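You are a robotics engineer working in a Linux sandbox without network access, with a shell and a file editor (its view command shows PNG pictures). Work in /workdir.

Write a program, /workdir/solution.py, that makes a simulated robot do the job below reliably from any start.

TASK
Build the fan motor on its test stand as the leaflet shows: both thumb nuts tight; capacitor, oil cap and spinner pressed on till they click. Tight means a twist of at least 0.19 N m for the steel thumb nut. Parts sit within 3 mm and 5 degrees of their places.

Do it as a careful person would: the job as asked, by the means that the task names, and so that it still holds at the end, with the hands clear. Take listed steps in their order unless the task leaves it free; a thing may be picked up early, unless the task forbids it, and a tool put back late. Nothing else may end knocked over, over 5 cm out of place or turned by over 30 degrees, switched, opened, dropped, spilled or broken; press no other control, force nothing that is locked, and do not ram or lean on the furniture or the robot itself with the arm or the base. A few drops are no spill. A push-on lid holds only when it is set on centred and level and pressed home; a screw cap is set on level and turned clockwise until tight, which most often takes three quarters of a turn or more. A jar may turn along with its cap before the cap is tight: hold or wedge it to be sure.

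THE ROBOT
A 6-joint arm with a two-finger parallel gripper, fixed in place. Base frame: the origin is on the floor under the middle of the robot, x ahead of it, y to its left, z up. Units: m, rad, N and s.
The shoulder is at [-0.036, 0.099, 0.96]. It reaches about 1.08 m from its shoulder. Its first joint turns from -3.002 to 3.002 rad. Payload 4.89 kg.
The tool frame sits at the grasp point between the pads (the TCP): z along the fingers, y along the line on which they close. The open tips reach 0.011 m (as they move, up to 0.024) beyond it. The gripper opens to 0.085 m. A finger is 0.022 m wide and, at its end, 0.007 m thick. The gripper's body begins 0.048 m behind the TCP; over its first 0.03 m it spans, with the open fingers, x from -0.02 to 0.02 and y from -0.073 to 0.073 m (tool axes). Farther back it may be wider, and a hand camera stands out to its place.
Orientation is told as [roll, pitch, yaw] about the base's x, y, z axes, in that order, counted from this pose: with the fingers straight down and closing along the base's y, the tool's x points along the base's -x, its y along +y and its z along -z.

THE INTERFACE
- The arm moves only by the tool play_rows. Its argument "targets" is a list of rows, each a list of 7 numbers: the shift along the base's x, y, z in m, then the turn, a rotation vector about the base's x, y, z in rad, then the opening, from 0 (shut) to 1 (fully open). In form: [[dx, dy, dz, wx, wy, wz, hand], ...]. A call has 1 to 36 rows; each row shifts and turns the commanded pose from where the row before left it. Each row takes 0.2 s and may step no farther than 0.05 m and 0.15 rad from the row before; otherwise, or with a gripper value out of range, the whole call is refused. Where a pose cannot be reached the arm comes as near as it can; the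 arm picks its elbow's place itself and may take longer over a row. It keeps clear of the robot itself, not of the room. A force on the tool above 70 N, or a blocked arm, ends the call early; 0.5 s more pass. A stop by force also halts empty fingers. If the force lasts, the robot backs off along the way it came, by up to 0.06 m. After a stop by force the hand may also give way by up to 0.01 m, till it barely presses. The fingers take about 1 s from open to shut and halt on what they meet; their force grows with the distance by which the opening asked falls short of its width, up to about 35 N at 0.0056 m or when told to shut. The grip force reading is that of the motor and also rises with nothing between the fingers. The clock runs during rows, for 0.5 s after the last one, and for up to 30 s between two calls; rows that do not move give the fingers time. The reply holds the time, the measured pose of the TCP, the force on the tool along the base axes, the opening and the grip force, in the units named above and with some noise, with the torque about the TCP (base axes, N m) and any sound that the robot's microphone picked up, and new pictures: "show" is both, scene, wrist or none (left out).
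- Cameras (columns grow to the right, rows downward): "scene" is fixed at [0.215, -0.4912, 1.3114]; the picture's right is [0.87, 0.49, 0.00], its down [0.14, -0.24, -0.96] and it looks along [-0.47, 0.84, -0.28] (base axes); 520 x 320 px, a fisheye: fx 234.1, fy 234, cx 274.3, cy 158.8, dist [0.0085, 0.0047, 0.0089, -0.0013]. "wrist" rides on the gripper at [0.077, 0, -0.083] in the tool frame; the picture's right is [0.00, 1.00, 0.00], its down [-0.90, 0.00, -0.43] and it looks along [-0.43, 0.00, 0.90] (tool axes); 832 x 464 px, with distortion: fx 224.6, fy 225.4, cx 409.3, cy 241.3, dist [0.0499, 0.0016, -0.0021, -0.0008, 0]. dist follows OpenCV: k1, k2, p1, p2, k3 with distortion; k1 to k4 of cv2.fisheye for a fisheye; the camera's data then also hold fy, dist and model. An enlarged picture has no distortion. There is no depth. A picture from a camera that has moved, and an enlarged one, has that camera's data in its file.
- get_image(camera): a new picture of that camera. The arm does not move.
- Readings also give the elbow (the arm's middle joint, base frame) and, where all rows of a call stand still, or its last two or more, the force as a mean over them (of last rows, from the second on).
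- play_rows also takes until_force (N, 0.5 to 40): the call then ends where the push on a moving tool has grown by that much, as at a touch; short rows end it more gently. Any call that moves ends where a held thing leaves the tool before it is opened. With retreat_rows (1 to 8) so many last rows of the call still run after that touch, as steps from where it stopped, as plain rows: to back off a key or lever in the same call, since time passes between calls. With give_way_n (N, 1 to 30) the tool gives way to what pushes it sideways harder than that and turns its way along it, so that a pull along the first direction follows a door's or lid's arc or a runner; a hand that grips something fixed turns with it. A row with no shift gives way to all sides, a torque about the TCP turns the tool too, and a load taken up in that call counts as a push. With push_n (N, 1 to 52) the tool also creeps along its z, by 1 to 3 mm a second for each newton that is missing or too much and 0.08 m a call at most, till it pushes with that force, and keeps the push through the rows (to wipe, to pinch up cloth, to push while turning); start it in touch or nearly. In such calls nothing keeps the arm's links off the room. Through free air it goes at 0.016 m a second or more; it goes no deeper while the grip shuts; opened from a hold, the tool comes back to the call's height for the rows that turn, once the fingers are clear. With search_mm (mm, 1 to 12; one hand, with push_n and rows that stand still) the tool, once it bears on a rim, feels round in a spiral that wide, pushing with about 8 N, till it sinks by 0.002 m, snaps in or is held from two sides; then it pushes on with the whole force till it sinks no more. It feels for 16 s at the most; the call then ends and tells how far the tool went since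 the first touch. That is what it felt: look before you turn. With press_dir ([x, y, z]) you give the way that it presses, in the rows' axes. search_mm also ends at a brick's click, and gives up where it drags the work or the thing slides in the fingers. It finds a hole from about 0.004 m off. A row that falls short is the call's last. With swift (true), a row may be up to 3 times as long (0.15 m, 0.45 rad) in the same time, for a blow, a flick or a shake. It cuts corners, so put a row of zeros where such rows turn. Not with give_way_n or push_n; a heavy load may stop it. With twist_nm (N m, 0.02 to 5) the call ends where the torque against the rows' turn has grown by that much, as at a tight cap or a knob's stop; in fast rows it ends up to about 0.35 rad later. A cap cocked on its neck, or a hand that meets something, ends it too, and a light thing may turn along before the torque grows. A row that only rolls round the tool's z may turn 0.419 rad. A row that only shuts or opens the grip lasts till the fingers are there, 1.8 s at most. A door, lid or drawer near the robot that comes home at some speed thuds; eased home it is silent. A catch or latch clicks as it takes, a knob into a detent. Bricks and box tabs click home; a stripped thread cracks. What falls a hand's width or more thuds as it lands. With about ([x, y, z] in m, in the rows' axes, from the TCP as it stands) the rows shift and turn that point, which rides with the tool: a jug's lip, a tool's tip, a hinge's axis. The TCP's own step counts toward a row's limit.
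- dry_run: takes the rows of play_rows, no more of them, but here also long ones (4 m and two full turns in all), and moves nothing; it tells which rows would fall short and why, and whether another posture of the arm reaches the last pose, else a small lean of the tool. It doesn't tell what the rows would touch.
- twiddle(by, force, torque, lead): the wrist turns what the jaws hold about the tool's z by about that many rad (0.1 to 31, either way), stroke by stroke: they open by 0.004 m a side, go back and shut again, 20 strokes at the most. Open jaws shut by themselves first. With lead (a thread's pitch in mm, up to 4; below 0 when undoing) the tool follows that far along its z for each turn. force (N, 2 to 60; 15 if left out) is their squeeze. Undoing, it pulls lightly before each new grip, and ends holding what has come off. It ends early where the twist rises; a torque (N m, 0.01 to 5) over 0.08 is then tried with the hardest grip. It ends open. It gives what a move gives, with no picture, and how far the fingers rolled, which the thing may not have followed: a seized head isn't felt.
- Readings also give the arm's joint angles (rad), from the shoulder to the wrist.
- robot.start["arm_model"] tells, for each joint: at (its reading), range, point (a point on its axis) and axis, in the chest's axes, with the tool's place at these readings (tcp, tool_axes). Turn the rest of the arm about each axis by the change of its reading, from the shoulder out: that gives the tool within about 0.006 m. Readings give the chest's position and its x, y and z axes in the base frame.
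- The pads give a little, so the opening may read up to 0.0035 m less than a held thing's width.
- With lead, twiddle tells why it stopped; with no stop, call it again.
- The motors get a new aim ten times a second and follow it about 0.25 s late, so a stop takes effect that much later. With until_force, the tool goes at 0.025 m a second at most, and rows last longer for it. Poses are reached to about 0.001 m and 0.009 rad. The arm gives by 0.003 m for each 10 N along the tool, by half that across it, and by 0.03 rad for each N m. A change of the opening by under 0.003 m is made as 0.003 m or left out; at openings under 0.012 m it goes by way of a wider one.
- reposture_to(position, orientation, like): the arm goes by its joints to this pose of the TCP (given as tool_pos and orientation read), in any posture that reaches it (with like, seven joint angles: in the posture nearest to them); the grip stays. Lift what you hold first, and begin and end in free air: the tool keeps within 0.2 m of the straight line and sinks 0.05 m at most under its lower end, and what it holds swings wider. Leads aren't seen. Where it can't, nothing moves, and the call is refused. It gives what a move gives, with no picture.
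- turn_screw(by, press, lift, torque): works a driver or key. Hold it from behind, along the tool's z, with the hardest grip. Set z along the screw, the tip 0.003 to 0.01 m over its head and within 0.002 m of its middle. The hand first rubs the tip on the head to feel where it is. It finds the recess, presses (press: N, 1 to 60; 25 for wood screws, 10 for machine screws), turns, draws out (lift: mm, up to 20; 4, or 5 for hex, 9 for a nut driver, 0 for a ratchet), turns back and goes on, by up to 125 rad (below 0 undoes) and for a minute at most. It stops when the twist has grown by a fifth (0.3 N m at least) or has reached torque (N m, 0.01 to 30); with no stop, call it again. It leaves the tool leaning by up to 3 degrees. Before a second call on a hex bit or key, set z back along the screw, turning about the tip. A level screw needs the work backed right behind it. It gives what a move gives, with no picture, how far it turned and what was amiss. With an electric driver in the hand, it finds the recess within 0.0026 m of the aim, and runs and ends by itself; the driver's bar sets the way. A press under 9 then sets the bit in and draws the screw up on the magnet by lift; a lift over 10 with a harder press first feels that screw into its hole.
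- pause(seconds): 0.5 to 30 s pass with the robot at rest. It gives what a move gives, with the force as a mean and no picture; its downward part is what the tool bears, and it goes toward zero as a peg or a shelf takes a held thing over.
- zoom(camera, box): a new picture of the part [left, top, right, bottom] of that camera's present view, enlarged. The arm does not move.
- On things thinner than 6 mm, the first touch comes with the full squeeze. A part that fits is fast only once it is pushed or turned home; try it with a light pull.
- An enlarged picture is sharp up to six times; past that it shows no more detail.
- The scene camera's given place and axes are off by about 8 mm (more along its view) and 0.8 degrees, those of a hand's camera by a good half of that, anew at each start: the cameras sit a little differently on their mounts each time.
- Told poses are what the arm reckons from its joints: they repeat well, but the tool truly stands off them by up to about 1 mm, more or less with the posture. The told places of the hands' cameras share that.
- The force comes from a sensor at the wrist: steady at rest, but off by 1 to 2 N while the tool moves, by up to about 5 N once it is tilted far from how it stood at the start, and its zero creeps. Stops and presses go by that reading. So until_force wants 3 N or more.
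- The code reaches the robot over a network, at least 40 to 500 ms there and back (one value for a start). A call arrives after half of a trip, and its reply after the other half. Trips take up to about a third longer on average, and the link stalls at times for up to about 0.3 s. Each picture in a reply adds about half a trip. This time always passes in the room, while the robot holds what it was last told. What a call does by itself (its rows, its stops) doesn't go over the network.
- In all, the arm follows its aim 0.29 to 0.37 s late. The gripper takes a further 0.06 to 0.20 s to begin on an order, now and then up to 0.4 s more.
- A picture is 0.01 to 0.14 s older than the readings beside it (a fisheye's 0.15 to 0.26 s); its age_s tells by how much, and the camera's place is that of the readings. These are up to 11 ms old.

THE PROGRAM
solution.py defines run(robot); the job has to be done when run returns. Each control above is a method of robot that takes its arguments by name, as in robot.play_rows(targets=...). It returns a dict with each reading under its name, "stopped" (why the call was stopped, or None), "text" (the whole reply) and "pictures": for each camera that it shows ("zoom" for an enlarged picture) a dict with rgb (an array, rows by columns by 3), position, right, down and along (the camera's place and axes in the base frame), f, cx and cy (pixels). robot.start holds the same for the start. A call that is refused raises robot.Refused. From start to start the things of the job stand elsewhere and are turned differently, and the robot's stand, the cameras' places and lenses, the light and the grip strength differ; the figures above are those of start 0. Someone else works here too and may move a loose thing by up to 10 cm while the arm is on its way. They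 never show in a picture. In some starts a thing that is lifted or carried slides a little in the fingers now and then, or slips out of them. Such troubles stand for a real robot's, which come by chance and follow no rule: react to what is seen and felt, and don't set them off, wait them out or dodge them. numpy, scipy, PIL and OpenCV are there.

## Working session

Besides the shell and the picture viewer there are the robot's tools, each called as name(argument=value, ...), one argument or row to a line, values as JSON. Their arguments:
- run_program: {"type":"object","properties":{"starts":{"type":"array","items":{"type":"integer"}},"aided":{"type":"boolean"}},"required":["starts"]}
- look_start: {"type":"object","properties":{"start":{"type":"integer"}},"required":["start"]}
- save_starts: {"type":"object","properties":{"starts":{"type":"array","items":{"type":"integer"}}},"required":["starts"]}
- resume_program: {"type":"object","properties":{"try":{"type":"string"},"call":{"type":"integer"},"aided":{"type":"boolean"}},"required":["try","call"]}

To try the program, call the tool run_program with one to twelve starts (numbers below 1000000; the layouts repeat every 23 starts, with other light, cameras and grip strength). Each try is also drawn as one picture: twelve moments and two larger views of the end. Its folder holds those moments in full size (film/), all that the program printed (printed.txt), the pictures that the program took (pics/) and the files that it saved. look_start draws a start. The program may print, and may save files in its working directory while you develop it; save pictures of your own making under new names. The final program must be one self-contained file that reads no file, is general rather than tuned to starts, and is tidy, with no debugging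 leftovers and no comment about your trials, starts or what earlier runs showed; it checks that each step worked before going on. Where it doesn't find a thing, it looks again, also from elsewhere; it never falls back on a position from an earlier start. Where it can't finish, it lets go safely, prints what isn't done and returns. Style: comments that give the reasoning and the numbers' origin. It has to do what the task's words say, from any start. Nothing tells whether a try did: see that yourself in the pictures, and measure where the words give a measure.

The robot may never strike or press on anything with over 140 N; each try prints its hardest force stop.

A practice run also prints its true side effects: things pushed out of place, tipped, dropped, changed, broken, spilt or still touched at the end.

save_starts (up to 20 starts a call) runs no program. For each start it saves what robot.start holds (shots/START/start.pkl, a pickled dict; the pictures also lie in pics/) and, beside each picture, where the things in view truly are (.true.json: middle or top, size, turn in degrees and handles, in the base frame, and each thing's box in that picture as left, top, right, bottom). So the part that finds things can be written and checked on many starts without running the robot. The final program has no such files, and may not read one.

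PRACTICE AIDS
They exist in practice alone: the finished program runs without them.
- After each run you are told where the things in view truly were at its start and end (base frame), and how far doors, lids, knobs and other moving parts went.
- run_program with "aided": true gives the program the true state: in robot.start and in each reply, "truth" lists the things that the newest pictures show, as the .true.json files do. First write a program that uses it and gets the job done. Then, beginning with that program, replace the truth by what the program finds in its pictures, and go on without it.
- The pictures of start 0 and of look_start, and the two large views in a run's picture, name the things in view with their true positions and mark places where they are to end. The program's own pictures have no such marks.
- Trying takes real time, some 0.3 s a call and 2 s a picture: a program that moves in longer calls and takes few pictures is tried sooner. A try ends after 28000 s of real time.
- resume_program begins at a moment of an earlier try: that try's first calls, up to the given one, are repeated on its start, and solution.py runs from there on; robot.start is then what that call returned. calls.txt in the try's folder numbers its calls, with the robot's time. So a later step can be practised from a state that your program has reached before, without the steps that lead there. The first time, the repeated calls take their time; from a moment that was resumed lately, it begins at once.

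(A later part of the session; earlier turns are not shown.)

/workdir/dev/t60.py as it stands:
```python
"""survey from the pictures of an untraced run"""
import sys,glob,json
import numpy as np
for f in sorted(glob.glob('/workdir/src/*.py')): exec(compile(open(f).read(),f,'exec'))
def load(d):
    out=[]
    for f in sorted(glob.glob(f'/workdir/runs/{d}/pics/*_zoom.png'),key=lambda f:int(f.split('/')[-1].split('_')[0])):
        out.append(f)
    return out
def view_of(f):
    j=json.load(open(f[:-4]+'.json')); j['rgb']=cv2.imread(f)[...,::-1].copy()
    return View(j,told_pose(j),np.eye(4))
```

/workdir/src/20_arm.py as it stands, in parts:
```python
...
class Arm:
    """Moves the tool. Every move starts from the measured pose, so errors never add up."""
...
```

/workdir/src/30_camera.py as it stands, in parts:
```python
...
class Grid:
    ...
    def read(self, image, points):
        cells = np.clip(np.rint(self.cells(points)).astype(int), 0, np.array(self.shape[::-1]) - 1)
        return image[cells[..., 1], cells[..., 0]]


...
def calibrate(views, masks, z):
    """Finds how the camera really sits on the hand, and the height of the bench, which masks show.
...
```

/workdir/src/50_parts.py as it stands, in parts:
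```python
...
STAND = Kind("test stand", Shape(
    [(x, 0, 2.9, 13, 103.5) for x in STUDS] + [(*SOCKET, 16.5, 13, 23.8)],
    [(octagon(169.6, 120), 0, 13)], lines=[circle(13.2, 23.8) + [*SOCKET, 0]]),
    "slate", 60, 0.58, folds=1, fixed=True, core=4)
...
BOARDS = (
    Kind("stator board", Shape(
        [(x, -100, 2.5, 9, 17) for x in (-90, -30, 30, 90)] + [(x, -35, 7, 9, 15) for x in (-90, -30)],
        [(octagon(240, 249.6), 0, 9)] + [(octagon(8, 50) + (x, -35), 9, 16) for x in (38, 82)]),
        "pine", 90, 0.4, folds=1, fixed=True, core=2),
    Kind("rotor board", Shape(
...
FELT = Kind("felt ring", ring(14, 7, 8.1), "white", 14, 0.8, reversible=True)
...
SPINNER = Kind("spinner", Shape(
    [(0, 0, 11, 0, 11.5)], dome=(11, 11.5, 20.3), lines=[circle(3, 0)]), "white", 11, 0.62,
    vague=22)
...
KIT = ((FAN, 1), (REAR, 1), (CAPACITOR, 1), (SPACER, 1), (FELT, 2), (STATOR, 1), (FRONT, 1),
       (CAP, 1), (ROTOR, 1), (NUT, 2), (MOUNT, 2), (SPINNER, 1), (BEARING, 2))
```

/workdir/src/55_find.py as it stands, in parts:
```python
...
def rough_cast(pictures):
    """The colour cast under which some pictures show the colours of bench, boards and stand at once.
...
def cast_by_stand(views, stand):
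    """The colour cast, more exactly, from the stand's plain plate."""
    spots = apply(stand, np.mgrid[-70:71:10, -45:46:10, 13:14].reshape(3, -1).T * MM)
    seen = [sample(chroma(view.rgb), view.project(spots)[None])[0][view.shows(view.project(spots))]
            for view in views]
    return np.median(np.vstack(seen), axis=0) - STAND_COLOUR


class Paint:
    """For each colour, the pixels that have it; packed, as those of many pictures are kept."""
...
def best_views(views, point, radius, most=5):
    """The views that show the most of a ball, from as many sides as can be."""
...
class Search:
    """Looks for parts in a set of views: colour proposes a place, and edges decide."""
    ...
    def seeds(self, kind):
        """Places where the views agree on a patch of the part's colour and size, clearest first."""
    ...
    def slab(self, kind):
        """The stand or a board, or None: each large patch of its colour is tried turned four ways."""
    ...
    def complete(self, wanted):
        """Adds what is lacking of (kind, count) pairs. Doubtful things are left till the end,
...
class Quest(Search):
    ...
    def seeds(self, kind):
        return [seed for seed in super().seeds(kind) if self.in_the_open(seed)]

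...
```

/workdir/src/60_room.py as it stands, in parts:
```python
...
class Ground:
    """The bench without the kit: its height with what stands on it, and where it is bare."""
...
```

```bash
cd /workdir && cat > dev/t79.py <<'E'
"""offline survey of an untraced run -> pickle"""
exec(open('/workdir/dev/t60.py').read())
import pickle
np.set_printoptions(precision=3,suppress=True,linewidth=160)
d=sys.argv[1]; fs=load(d); k=int(sys.argv[2]) if len(sys.argv)>2 else 1
views=[view_of(f) for f in fs[k:k+24]]
cast=rough_cast([v.rgb for v in views])
me,bench=calibrate(views,[Paint(v.rgb,cast)['bench'] for v in views],.76)
stand=Search(views,bench,cast).slab(STAND); cast=cast_by_stand(views,stand.pose); print(cast,bench)
s=Search(views,bench,cast,[stand]); s.complete([(b,1) for b in BOARDS]); s.complete(KIT)
for t in s.known: print(t.kind.name,'%.2f'%t.support,t.centre)
start=pickle.load(open('/workdir/runs/040_start1017/log.pkl','rb'))[0]
class R: pass
r=R(); r.start=start; g=Ground(Arm(r).kin,s,stand.centre)
pickle.dump(dict(me=me,bench=bench,cast=cast,things=[(t.kind.name,t.pose,t.support) for t in s.known],ground=(g.level,g.grid.__dict__,g.bare,g.top)),open(f'/workdir/dev/survey_{d}.pkl','wb'))
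for kind in (SPINNER,FELT): print(kind.name,np.array(s.seeds(kind)[:6]))
tiles=[]
for v in best_views(views,np.array([.823,.217,.779]),.03,4):
    p=s.paint[v]; m=np.dstack([p['white'],p['pine'],p['grey']])*255
    tiles.append(np.hstack([v.rgb[...,::-1],m]))
cv2.imwrite('/tmp/m.png',cv2.resize(np.vstack(tiles),None,fx=.7,fy=.7,interpolation=cv2.INTER_AREA))
E
export OMP_NUM_THREADS=1 OPENBLAS_NUM_THREADS=1; time python3 dev/t79.py 045_start1046
```

```text
[0.067 0.2  ] 0.7608569206473846
test stand 0.74 [0.685 0.628 0.765]
stator board 0.52 [0.467 0.75  0.763]
rotor board 0.64 [0.836 0.387 0.763]
fan blade 0.85 [0.987 0.377 0.775]
red bracket 0.77 [0.494 0.58  0.773]
capacitor 0.74 [0.536 0.821 0.783]
spacer 0.78 [0.8   0.466 0.775]
stator 0.67 [0.567 0.745 0.79 ]
silver bracket 0.76 [0.453 0.829 0.786]
oil cap 0.77 [0.72  0.325 0.778]
rotor 0.49 [0.817 0.619 0.779]
thumb nut 0.85 [0.751 0.414 0.783]
thumb nut 0.84 [0.796 0.381 0.783]
rubber mount 0.89 [0.315 0.729 0.777]
rubber mount 0.82 [0.368 0.69  0.776]
bearing 0.82 [0.429 0.617 0.777]
bearing 0.81 [0.426 0.669 0.777]
spinner [[0.838 0.254 0.773]
 [0.93  0.318 0.769]
 [0.898 0.288 0.769]
 [0.86  0.326 0.773]
 [0.894 0.352 0.769]
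 [0.782 0.316 0.769]]
felt ring [[0.84  0.252 0.769]
 [0.928 0.318 0.769]
 [0.896 0.29  0.769]
 [0.778 0.316 0.777]
 [0.886 0.352 0.781]
 [0.702 0.404 0.769]]
real	1m11.977s
user	1m12.446s
sys	0m1.374s
```

View /tmp/m.png

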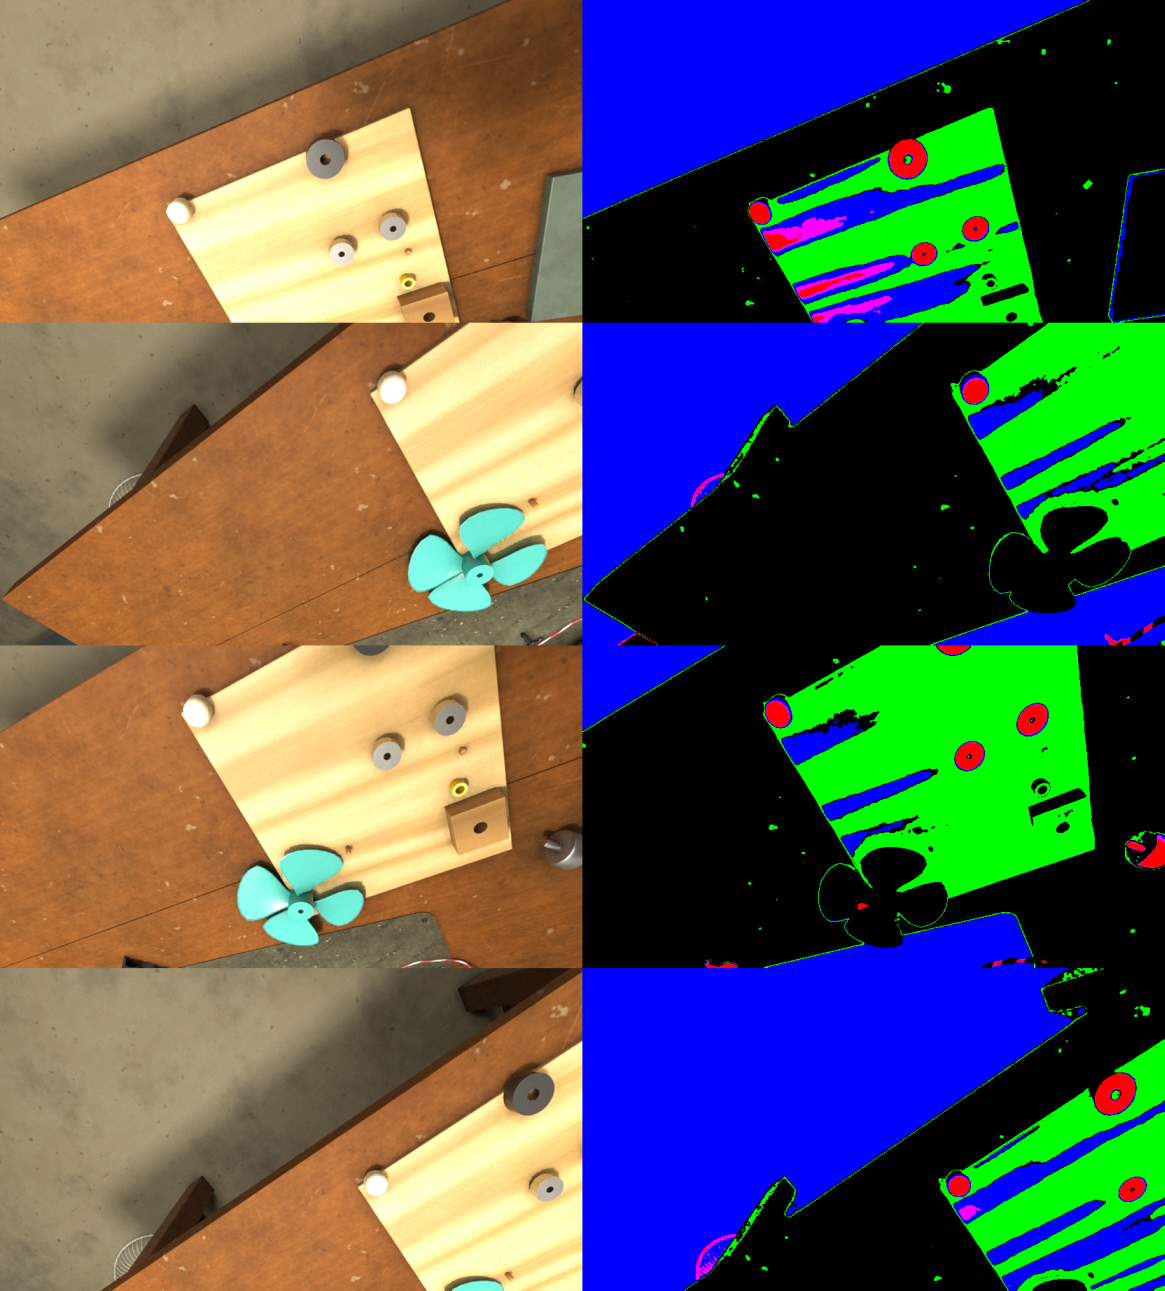

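```bash
cd /workdir && cmp solution.py dev/final_candidate_3.py && echo same && wc -l src/* solution.py && ls runs | tail -30 && cat runs/04[45]_*/printed.txt | grep -c slipped
```

```text
same
    28 src/00_head.py
    74 src/10_geom.py
   155 src/20_arm.py
   180 src/30_camera.py
   287 src/40_shape.py
   113 src/50_parts.py
   370 src/55_find.py
   335 src/60_room.py
    42 src/70_steps.py
   277 src/80_workplace.py
   148 src/85_carry.py
   323 src/90_build.py
  2332 solution.py
  4664 total
040_start2090
040_start2106
040_start2129
041_start1017
042_start2028
043_start2106
044_start1024
044_start1025
044_start1026
044_start1027
044_start1028
044_start1029
044_start1030
044_start1031
044_start1032
044_start1033
044_start1034
044_start1035
045_start1036
045_start1037
045_start1038
045_start1039
045_start1040
045_start1041
045_start1042
045_start1043
045_start1044
045_start1045
045_start1046
045_start1047
14
```

```bash
cd /workdir; cat runs/045_start1046/printed.txt
```

```text
capacitor fitted
rubber mount fitted
rubber mount fitted
red bracket fitted
bearing fitted
felt ring fitted
stator fitted
stopped: no rotor was found. Not done: rotor, spacer, silver bracket, thumb nut, thumb nut, bearing, felt ring, oil cap, fan blade, spinner
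```

```bash
cd /workdir && cat src/55_find.py
```

```text
# ------------------------------------------------------------- finding parts
# A colour is told by a = log(red / green) and b = log(green / blue). Shade hardly changes
# them, and a colour cast only shifts them; they are shifted back until felt is at (0, 0).

LEVEL = np.diag([30, 30, 30, 1e5, 1e5, 2.0])    # holds a fit upright
FLAT = np.diag([30, 30, 1e5, 1e5, 1e5, 2.0])    # and at its height, too
BENCH_COLOUR = np.array([0.40, 0.43])
BOARD_COLOUR = np.array([0.16, 0.27])
STAND_COLOUR = np.array([-0.13, -0.03])
CASTS = np.mgrid[-0.2:0.45:14j, -0.15:0.45:13j].reshape(2, -1).T    # workshop light is mostly warm
COLOURS = {
    "slate": lambda a, b: (abs(a + 0.135) < 0.05) & (abs(b + 0.03) < 0.065),
    "grey": lambda a, b: (abs(a + 0.005) < 0.075) & (abs(b + 0.105) < 0.09),
    "white": lambda a, b: (abs(a) < 0.07) & (abs(b - 0.02) < 0.085),
    "red": lambda a, b: (a > 0.45) & (b < 0.25 * a),
    "teal": lambda a, b: (a < -0.3) & (abs(b + 0.05) < 0.15),
    "blue": lambda a, b: b < -0.3,
    "yellow": lambda a, b: (abs(a - 0.15) < 0.19) & (b > a + 0.45),
    "bronze": lambda a, b: (a > 0.25) & (b > a + 0.19) & (b < a + 0.7),
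    "copper": lambda a, b: (a > 0.5) & (b > 0.55 * a) & (b < a + 0.2),
    "pine": lambda a, b: (abs(a - 0.16) < 0.1) & (abs(b - 0.27) < 0.15),
    "wood": lambda a, b: (a > 0.085) & (b > 0.45 * a + 0.08),
    "bench": lambda a, b: (a > 0.26) & (b > 0.45 * a + 0.08),
}


def chroma(rgb):
    tone = np.log(cv2.GaussianBlur(rgb.astype(np.float32), (0, 0), 1.3) + 8)
    return tone[..., :2] - tone[..., 1:]


def rough_cast(pictures):
    """The colour cast under which some pictures show the colours of bench, boards and stand at once.
    The bench alone would not do: in warm light the boards have its brown."""
    def near(colour, reach=0.07):
        return (abs(colours - colour) < reach).all(1)

    colours = np.vstack([chroma(rgb)[::6, ::6].reshape(-1, 2)[::len(pictures)] for rgb in pictures])
    cast = max(CASTS, key=lambda cast: np.prod(
        [near(colour + cast).mean() for colour in (BENCH_COLOUR, BOARD_COLOUR, STAND_COLOUR)]))
    # The bench tells a well, but its b varies with the shade by up to 0.1; the stand's does not.
    for colour, reach in ((BENCH_COLOUR, (0.1, 0.2)), (BENCH_COLOUR, 0.1), (STAND_COLOUR, (0.03, 0.1))):
        alike = colours[near(colour + cast, reach)]
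        cast = np.median(alike, axis=0) - colour if len(alike) else cast
    return cast


def cast_by_stand(views, stand):
    """The colour cast, more exactly, from the stand's plain plate."""
    spots = apply(stand, np.mgrid[-70:71:10, -45:46:10, 13:14].reshape(3, -1).T * MM)
    seen = [sample(chroma(view.rgb), view.project(spots)[None])[0][view.shows(view.project(spots))]
            for view in views]
    return np.median(np.vstack(seen), axis=0) - STAND_COLOUR


class Paint:
    """For each colour, the pixels that have it; packed, as those of many pictures are kept."""

    def __init__(self, rgb, cast):
        a, b = np.moveaxis(chroma(rgb), -1, 0).copy() - np.float32(cast)[:, None, None]
        masks = {name: test(a, b) for name, test in COLOURS.items()}
        # Glare has no colour: it is steel, paper or pale pine, whatever the cast makes of it.
        least, pale = np.minimum.reduce(cv2.split(rgb)), (rgb[..., 0] > 235) & (b > 0.12)
        masks["grey"] |= (least > 240) | (least > 215) & masks["white"]
        masks["pine"] |= pale
        masks["slate"] &= rgb[..., 0] < 245
        masks["ground"] = masks["wood"] | masks["slate"] | pale
        self.bits, self.width = {name: np.packbits(mask, 1) for name, mask in masks.items()}, rgb.shape[1]

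    def __getitem__(self, colour):
        return np.unpackbits(self.bits[colour], 1, self.width)


def disc(radius):
    return cv2.getStructuringElement(cv2.MORPH_ELLIPSE, (2 * int(radius) + 1,) * 2)


def silhouette(view, points, grow):
    """The pixels that a thing covers, from the points of its skin."""
    mask = np.zeros(view.rgb.shape[:2], np.uint8)
    pixels = view.project(points)
    shown = view.shows(pixels, 0)
    if shown.any():
        u, v = np.rint(pixels[shown]).astype(int).T
        mask[v, u] = 1
        mask = cv2.dilate(mask, disc((grow + 1.3 * MM) * view.scale(points[shown].mean(0))))
    return mask


def best_views(views, point, radius, most=5):
    """The views that show the most of a ball, from as many sides as can be."""
    def margin(view):
        pixel = view.project(point)
        return min(*pixel, *(view.size - pixel)) / abs(view.scale(point)) / radius

    left, chosen = sorted((v for v in views if margin(v) > 0.3), key=margin, reverse=True), []
    while left and len(chosen) < most:
        chosen.append(max(left, key=lambda v: min(margin(v), 1) * min(
            [angle(v.eye - point, other.eye - point) for other in chosen] + [0.5])))
        left.remove(chosen[-1])
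    return chosen


class Thing:
    """A part, a board or the stand, where it is."""

    def __init__(self, kind, T, support=1.0):
        self.kind, self.pose, self.support = kind, T, support
        self.fitted = False
        self.relaid = False    # its last move brought it no nearer to upright
        self.missed = False    # the fingers went for it and did not get it

    @property
    def doubtful(self):
        """Drawings, shadows and other things' edges can feign up to this much of a part."""
        return self.support < 0.87 * self.kind.clear

    @property
    def tilt(self):
        tilt = angle(self.pose[:3, 2], UP)
        return min(tilt, np.pi - tilt) if self.kind.reversible else tilt

    @property
    def centre(self):
        return at(self.pose, self.kind.core)

    @property
    def skin(self):
        return apply(self.pose, self.kind.shape.skin)


def screens(point, radius, things):
    """The things that may hide something of this radius at this point."""
    return [(t.kind.shape, t.pose) for t in things if t.kind not in BOARDS and np.linalg.norm(
        at(t.pose, t.kind.shape.middle) - point) < t.kind.shape.radius + radius + 0.02]


def spot_stand(view, bench, base):
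    """Where a wide view shows a slate patch in a ring of wood, and how clearly (0 to 1). Floor and
    furniture might pass for them, so only what lies 0.5 to 1.1 m from the robot's base counts."""
    reached = abs(np.linalg.norm((view.on_level(np.indices(view.size).T, bench) - base)[..., :2], axis=2) - 0.8) < 0.3
    paint, middle = Paint(view.rgb, rough_cast([view.rgb[reached][None]])), view.on_level(view.size / 2, bench)
    grid = Grid(middle - 0.6, middle + 0.6, 5 * MM)
    score = 1
    for mask, kernel in ((paint["slate"] & reached, disc(11)),
                         (paint["wood"] | paint["pine"], disc(28) - np.pad(disc(22), 6))):
        score = score * cv2.filter2D(np.float32(view.from_above(mask, grid, bench)), -1, kernel / kernel.sum())
    _, best, _, cell = cv2.minMaxLoc(score)
    return best, grid.points(cell, bench)


class Search:
    """Looks for parts in a set of views: colour proposes a place, and edges decide."""

    def __init__(self, views, bench, cast, known=(), stray=0.17):
        """Parts are sought no farther than stray from the boards and the stand."""
        self.views, self.bench, self.cast, self.known, self.stray = views, bench, cast, [], stray
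        # The kit is laid out no higher than the rotor board's block.
        self.ceiling = bench + 32 * MM
        corners = np.vstack([view.footprint(bench) for view in views])
        middle = np.median(corners, axis=0)
        self.grid = Grid(np.maximum(corners.min(0), middle - 0.65),
                         np.minimum(corners.max(0), middle + 0.65), 2 * MM)
        self.paint = {view: Paint(view.rgb, cast) for view in views}
        self.taken = {view: np.zeros(view.rgb.shape[:2], np.uint8) for view in views}
        for thing in known:
            self.add(thing)
        self.backdrop = {view: self.wide_areas(view) for view in views}

    def add(self, thing):
        """Takes a thing as known. Parts may lie on a board, the stand's plate or the fan."""
        self.known.append(thing)
        if thing.kind not in (FAN, *BOARDS):
            skin = thing.skin[thing.kind.shape.skin[:, 2] > (15 * MM if thing.kind is STAND else -1)]
            for view in self.views:
                self.taken[view] |= self.covered(view, thing.kind, skin)

    def covered(self, view, kind, skin):
        return silhouette(view, skin, 1 * MM)

    def wide_areas(self, view):
        """What is not wood and is wider than any part: floor, mat, leaflet, the hand itself."""
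        cell = 3 * MM * view.scale(view.on_level(view.size / 2, self.bench))
        other = 1 - (self.paint[view]["ground"] | self.taken[view])
        other = cv2.resize(np.float32(other), None, fx=1 / cell, fy=1 / cell, interpolation=cv2.INTER_AREA)
        wide = np.uint8(cv2.GaussianBlur(other * (1 - cv2.resize(
            self.paint[view]["teal"], other.shape[::-1])), (0, 0), 8) > 0.66)
        joined = cv2.morphologyEx(np.uint8(other > 0.5), cv2.MORPH_OPEN, disc(1))
        for _ in range(24):
            wide = cv2.dilate(wide, np.ones((3, 3))) & joined
        return cv2.resize(cv2.dilate(wide, disc(1)), tuple(view.size), interpolation=cv2.INTER_NEAREST)

    def share(self, masks, z, grid=None):
        """For each cell at height z, the share of the views in which it is marked."""
        grid = grid or self.grid
        seen, marked = np.zeros((2, *grid.shape), np.float32)
        for view, mask in zip(self.views, masks):
            part, cells = grid.window(view.footprint(z))
            if min(part.shape) > 0:
                flat = view.from_above(mask + 1, part, z)
                seen[cells] += flat > 0
                marked[cells] += flat > 1
        return marked / (seen + 0.5) * (seen > 1)

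    def seeds(self, kind):
        """Places where the views agree on a patch of the part's colour and size, clearest first."""
        masks = [self.paint[view][kind.colour] & ~self.taken[view] for view in self.views]
        if kind.colour in ("grey", "white"):
            masks = [mask & ~self.backdrop[view] for view, mask in zip(self.views, masks)]
        sigma = 0.6 * kind.patch / self.grid.cell
        level, best = np.zeros((2, *self.grid.shape), np.float32)
        for z in np.arange(self.bench + 8 * MM, self.ceiling + 32 * MM, 4 * MM):
            agreed = self.share(masks, z) ** 2
            strength = cv2.GaussianBlur(agreed, (0, 0), sigma) - cv2.GaussianBlur(agreed, (0, 0), 2 * sigma)
            level[strength > best], best = z, np.maximum(strength, best)
        peaks = (best == cv2.dilate(best, np.ones((2 * int(1.5 * sigma) + 1,) * 2))) & (best > 0.004)
        seeds = [self.grid.points([u, v], level[v, u])
                 for v, u in sorted(np.argwhere(peaks), key=lambda cell: -best[tuple(cell)])]
        homes = np.vstack([thing.skin[::20] for thing in self.known if thing.kind.fixed])
        return [seed for seed in seeds if np.linalg.norm(homes - seed, axis=1).min() < self.stray]

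    def slab(self, kind):
        """The stand or a board, or None: each large patch of its colour is tried turned four ways."""
        agreed = self.share([self.paint[view][kind.colour] for view in self.views], self.bench + 0.01)
        agreed = cv2.morphologyEx(np.uint8(agreed > 0.4), cv2.MORPH_OPEN, disc(3))
        fits = []
        for contour in cv2.findContours(agreed, cv2.RETR_EXTERNAL, cv2.CHAIN_APPROX_NONE)[0]:
            middle, size, yaw = cv2.minAreaRect(contour)
            middle = self.grid.points(middle, self.bench)
            free = all(np.linalg.norm(t.centre - middle) > 0.1 for t in self.known if t.kind.fixed)
            if min(size) * self.grid.cell < 1.2 * kind.patch or not free:
                continue
            views = best_views(self.views, middle, kind.patch, 8)
            rough = [shift(*middle) @ spin(yaw * DEG + k * np.pi / 2) for k in range(4)]
            rough += list(scan(kind.shape, kind.turns(0, 0), kind.core, middle + kind.core, 0.03, views))
            for T in rough:
                T[2, 3] = self.bench
                fits.append(fit_edges(kind.shape, T, views, 8 * MM, FLAT, rounds=8))
        if fits:
            T, support = fit_edges(kind.shape, max(fits, key=lambda fit: fit[1])[0], self.views, 3 * MM, FLAT)
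            if support > 0.6 * kind.clear:
                return Thing(kind, T, support)
        return None

    def stands_out(self, thing, views):
        """Whether a thing shows its colour, and the bench or something known shows around it."""
        contrast, ground = [], []
        for view in views:
            inner = silhouette(view, thing.skin, 0) > self.taken[view]
            outer = silhouette(view, thing.skin, 7 * MM) > silhouette(view, thing.skin, 2 * MM)
            if inner.any() and outer.any():
                paint = self.paint[view]
                contrast.append(paint[thing.kind.colour][inner].mean() - paint[thing.kind.colour][outer].mean())
                ground.append((paint["ground"] | paint["teal"] | self.taken[view])[outer].mean())
        return len(ground) > 0 and np.mean(contrast) > 0.06 and np.mean(ground) > 0.35

    def settle(self, kind, T, views):
        """Fits a rough pose; what nearly stands upright is also tried as standing quite upright."""
        shape, hiding = kind.shape, screens(at(T, kind.core), kind.shape.radius, self.known)
        reach = max(2 * MM, shape.radius / 14)
        things = [Thing(kind, *fit_edges(shape, T, views, reach, screens=hiding))]
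        T, sunk = things[0].pose, self.bench - things[0].skin[:, 2].min()
        if 2 * MM < sunk < 4.5 * MM:
            # Glare on steel misleads about depth by a few millimetres, but the bench is solid.
            things.append(Thing(kind, *fit_edges(shape, shift(z=sunk) @ T, views, reach, FLAT, hiding)))
        if angle(T[:3, 2], UP) < kind.vague:
            T = pose(swing(T[:3, 2], UP) @ T[:3, :3], at(T, kind.core)) @ shift(*-kind.core)
            T, support = fit_edges(shape, T, views, reach, LEVEL, hiding)
            things.append(Thing(kind, T, support + 0.03))
        return [thing for thing in things if self.rests(thing.skin)]

    def rests(self, skin):
        """Whether a part may lie there."""
        return self.bench - 2 * MM < skin[:, 2].min() < self.ceiling

    def match(self, kind, seed, tilts, views, guesses=()):
        """The pose near a seed whose edges the views bear out best, or None."""
        poses = list(guesses)
        for least, most in tilts:
            poses += list(scan(kind.shape, kind.turns(least, most), kind.core,
                               seed - min(0.25 * kind.patch, 8 * MM) * UP, 4 * MM + 0.4 * kind.patch,
                               views, (8 if kind.folds else 4) if most else 1, self.bench))
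        return max((thing for T in poses for thing in self.settle(kind, T, views)),
                   key=lambda thing: thing.support, default=None)

    def recognise(self, kind, seed, tilts, guesses=()):
        """A part of this kind near a seed, or None."""
        views = best_views(self.views, seed, kind.patch)
        best = self.match(kind, seed, tilts, views, guesses) if len(views) > 1 else None
        if best and best.support > 0.55 * kind.clear and self.stands_out(best, views):
            return best
        return None

    def find(self, kind, count, thorough):
        """Up to count parts of a kind: only clear ones, or else the best at any tilt."""
        if kind.fixed:
            return [thing for thing in [self.slab(kind)] if thing]
        seeds, found = self.seeds(kind), []
        for tilts in kind.tilts if thorough else kind.tilts[:1]:
            for seed in seeds[:count + (3 if kind.folds else 6)]:
                thing = self.recognise(kind, seed, tilts)
                if thing is None:
                    continue
                rivals = [t for t in found if np.linalg.norm(t.centre - thing.centre) < kind.patch]
                if all(rival.support < thing.support for rival in rivals):
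                    found = [t for t in found if t not in rivals] + [thing]
                found.sort(key=lambda t: -t.support)
                if len(found) >= count and found[count - 1].support > kind.clear:
                    return found[:count]
        return [thing for thing in found if thorough or thing.support > kind.clear][:count]

    def complete(self, wanted):
        """Adds what is lacking of (kind, count) pairs. Doubtful things are left till the end,
        when everything that they might be taken for is known."""
        for thorough in (False, True):
            for kind, count in wanted:
                lacking = count - sum(thing.kind is kind for thing in self.known)
                for thing in self.find(kind, lacking, thorough) if lacking > 0 else ():
                    self.add(thing)


class Quest(Search):
    """A search for one part that may have got anywhere: onto known things, or among the clutter."""

    def __init__(self, views, cast, terrain, known, kind, stray=0.17):
        self.kind, self.terrain = kind, terrain
        super().__init__(views, terrain.ground.level, cast, known, stray)
        self.low_ceiling, self.ceiling = self.ceiling, max(thing.skin[:, 2].max() for thing in known) + 2 * MM

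    def covered(self, view, kind, skin):
        """The part's colour counts even on top of known things, unless they may have it too."""
        covered = super().covered(view, kind, skin)
        return covered if self.kind.colour in ("grey", kind.colour) else covered & ~self.paint[view][self.kind.colour]

    def in_the_open(self, point):
        """The leaflet has drawings of all the parts."""
        return self.terrain.ground.top.ravel()[self.terrain.index(point)] < self.bench + 0.03

    def seeds(self, kind):
        return [seed for seed in super().seeds(kind) if self.in_the_open(seed)]

    def rests(self, skin):
        gap = (skin[:, 2] - self.terrain.top.ravel()[self.terrain.index(skin)]).min()
        return super().rests(skin) and (gap < 4 * MM or skin[:, 2].min() < self.low_ceiling)

    def match(self, kind, seed, tilts, views, guesses=()):
        """A large part's seed may be well off its middle; a poor match is still nearer to it."""
        best = super().match(kind, seed, tilts, views, guesses)
        if best and kind.folds and best.support < 0.75 * kind.clear:
            best = super().match(kind, best.centre, tilts, views, [best.pose]) or best
        return best

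    def stands_out(self, thing, views):
        """On the mat no bench shows around it, so there the edges alone must vouch for it."""
        twins = [t for t in self.known if np.linalg.norm(t.centre - thing.centre) < thing.kind.patch]
        return super().stands_out(thing, views) or thing.support > 0.75 * thing.kind.clear and not twins

    def candidates(self):
        """The best find on the open bench; then the best where the backdrop is searched as well,
        wherever it differs from the 5 cm around; last, mere patches of the part's colour, since
        a soft lens may show faint edges only from close by."""
        patches = self.seeds(self.kind)[:2]
        yield from self.find(self.kind, 1, True)
        for view in self.views:
            usual = cv2.medianBlur(view.rgb, 2 * int(0.025 * view.scale(view.on_level(view.size / 2, self.bench))) + 1)
            self.backdrop[view] &= abs(np.log((view.rgb + 8.0) / (usual + 8.0))).max(2) < 0.25
        yield from self.find(self.kind, 1, True)
        yield from (Thing(self.kind, pose(p=seed - self.kind.core), 0) for seed in patches)
```

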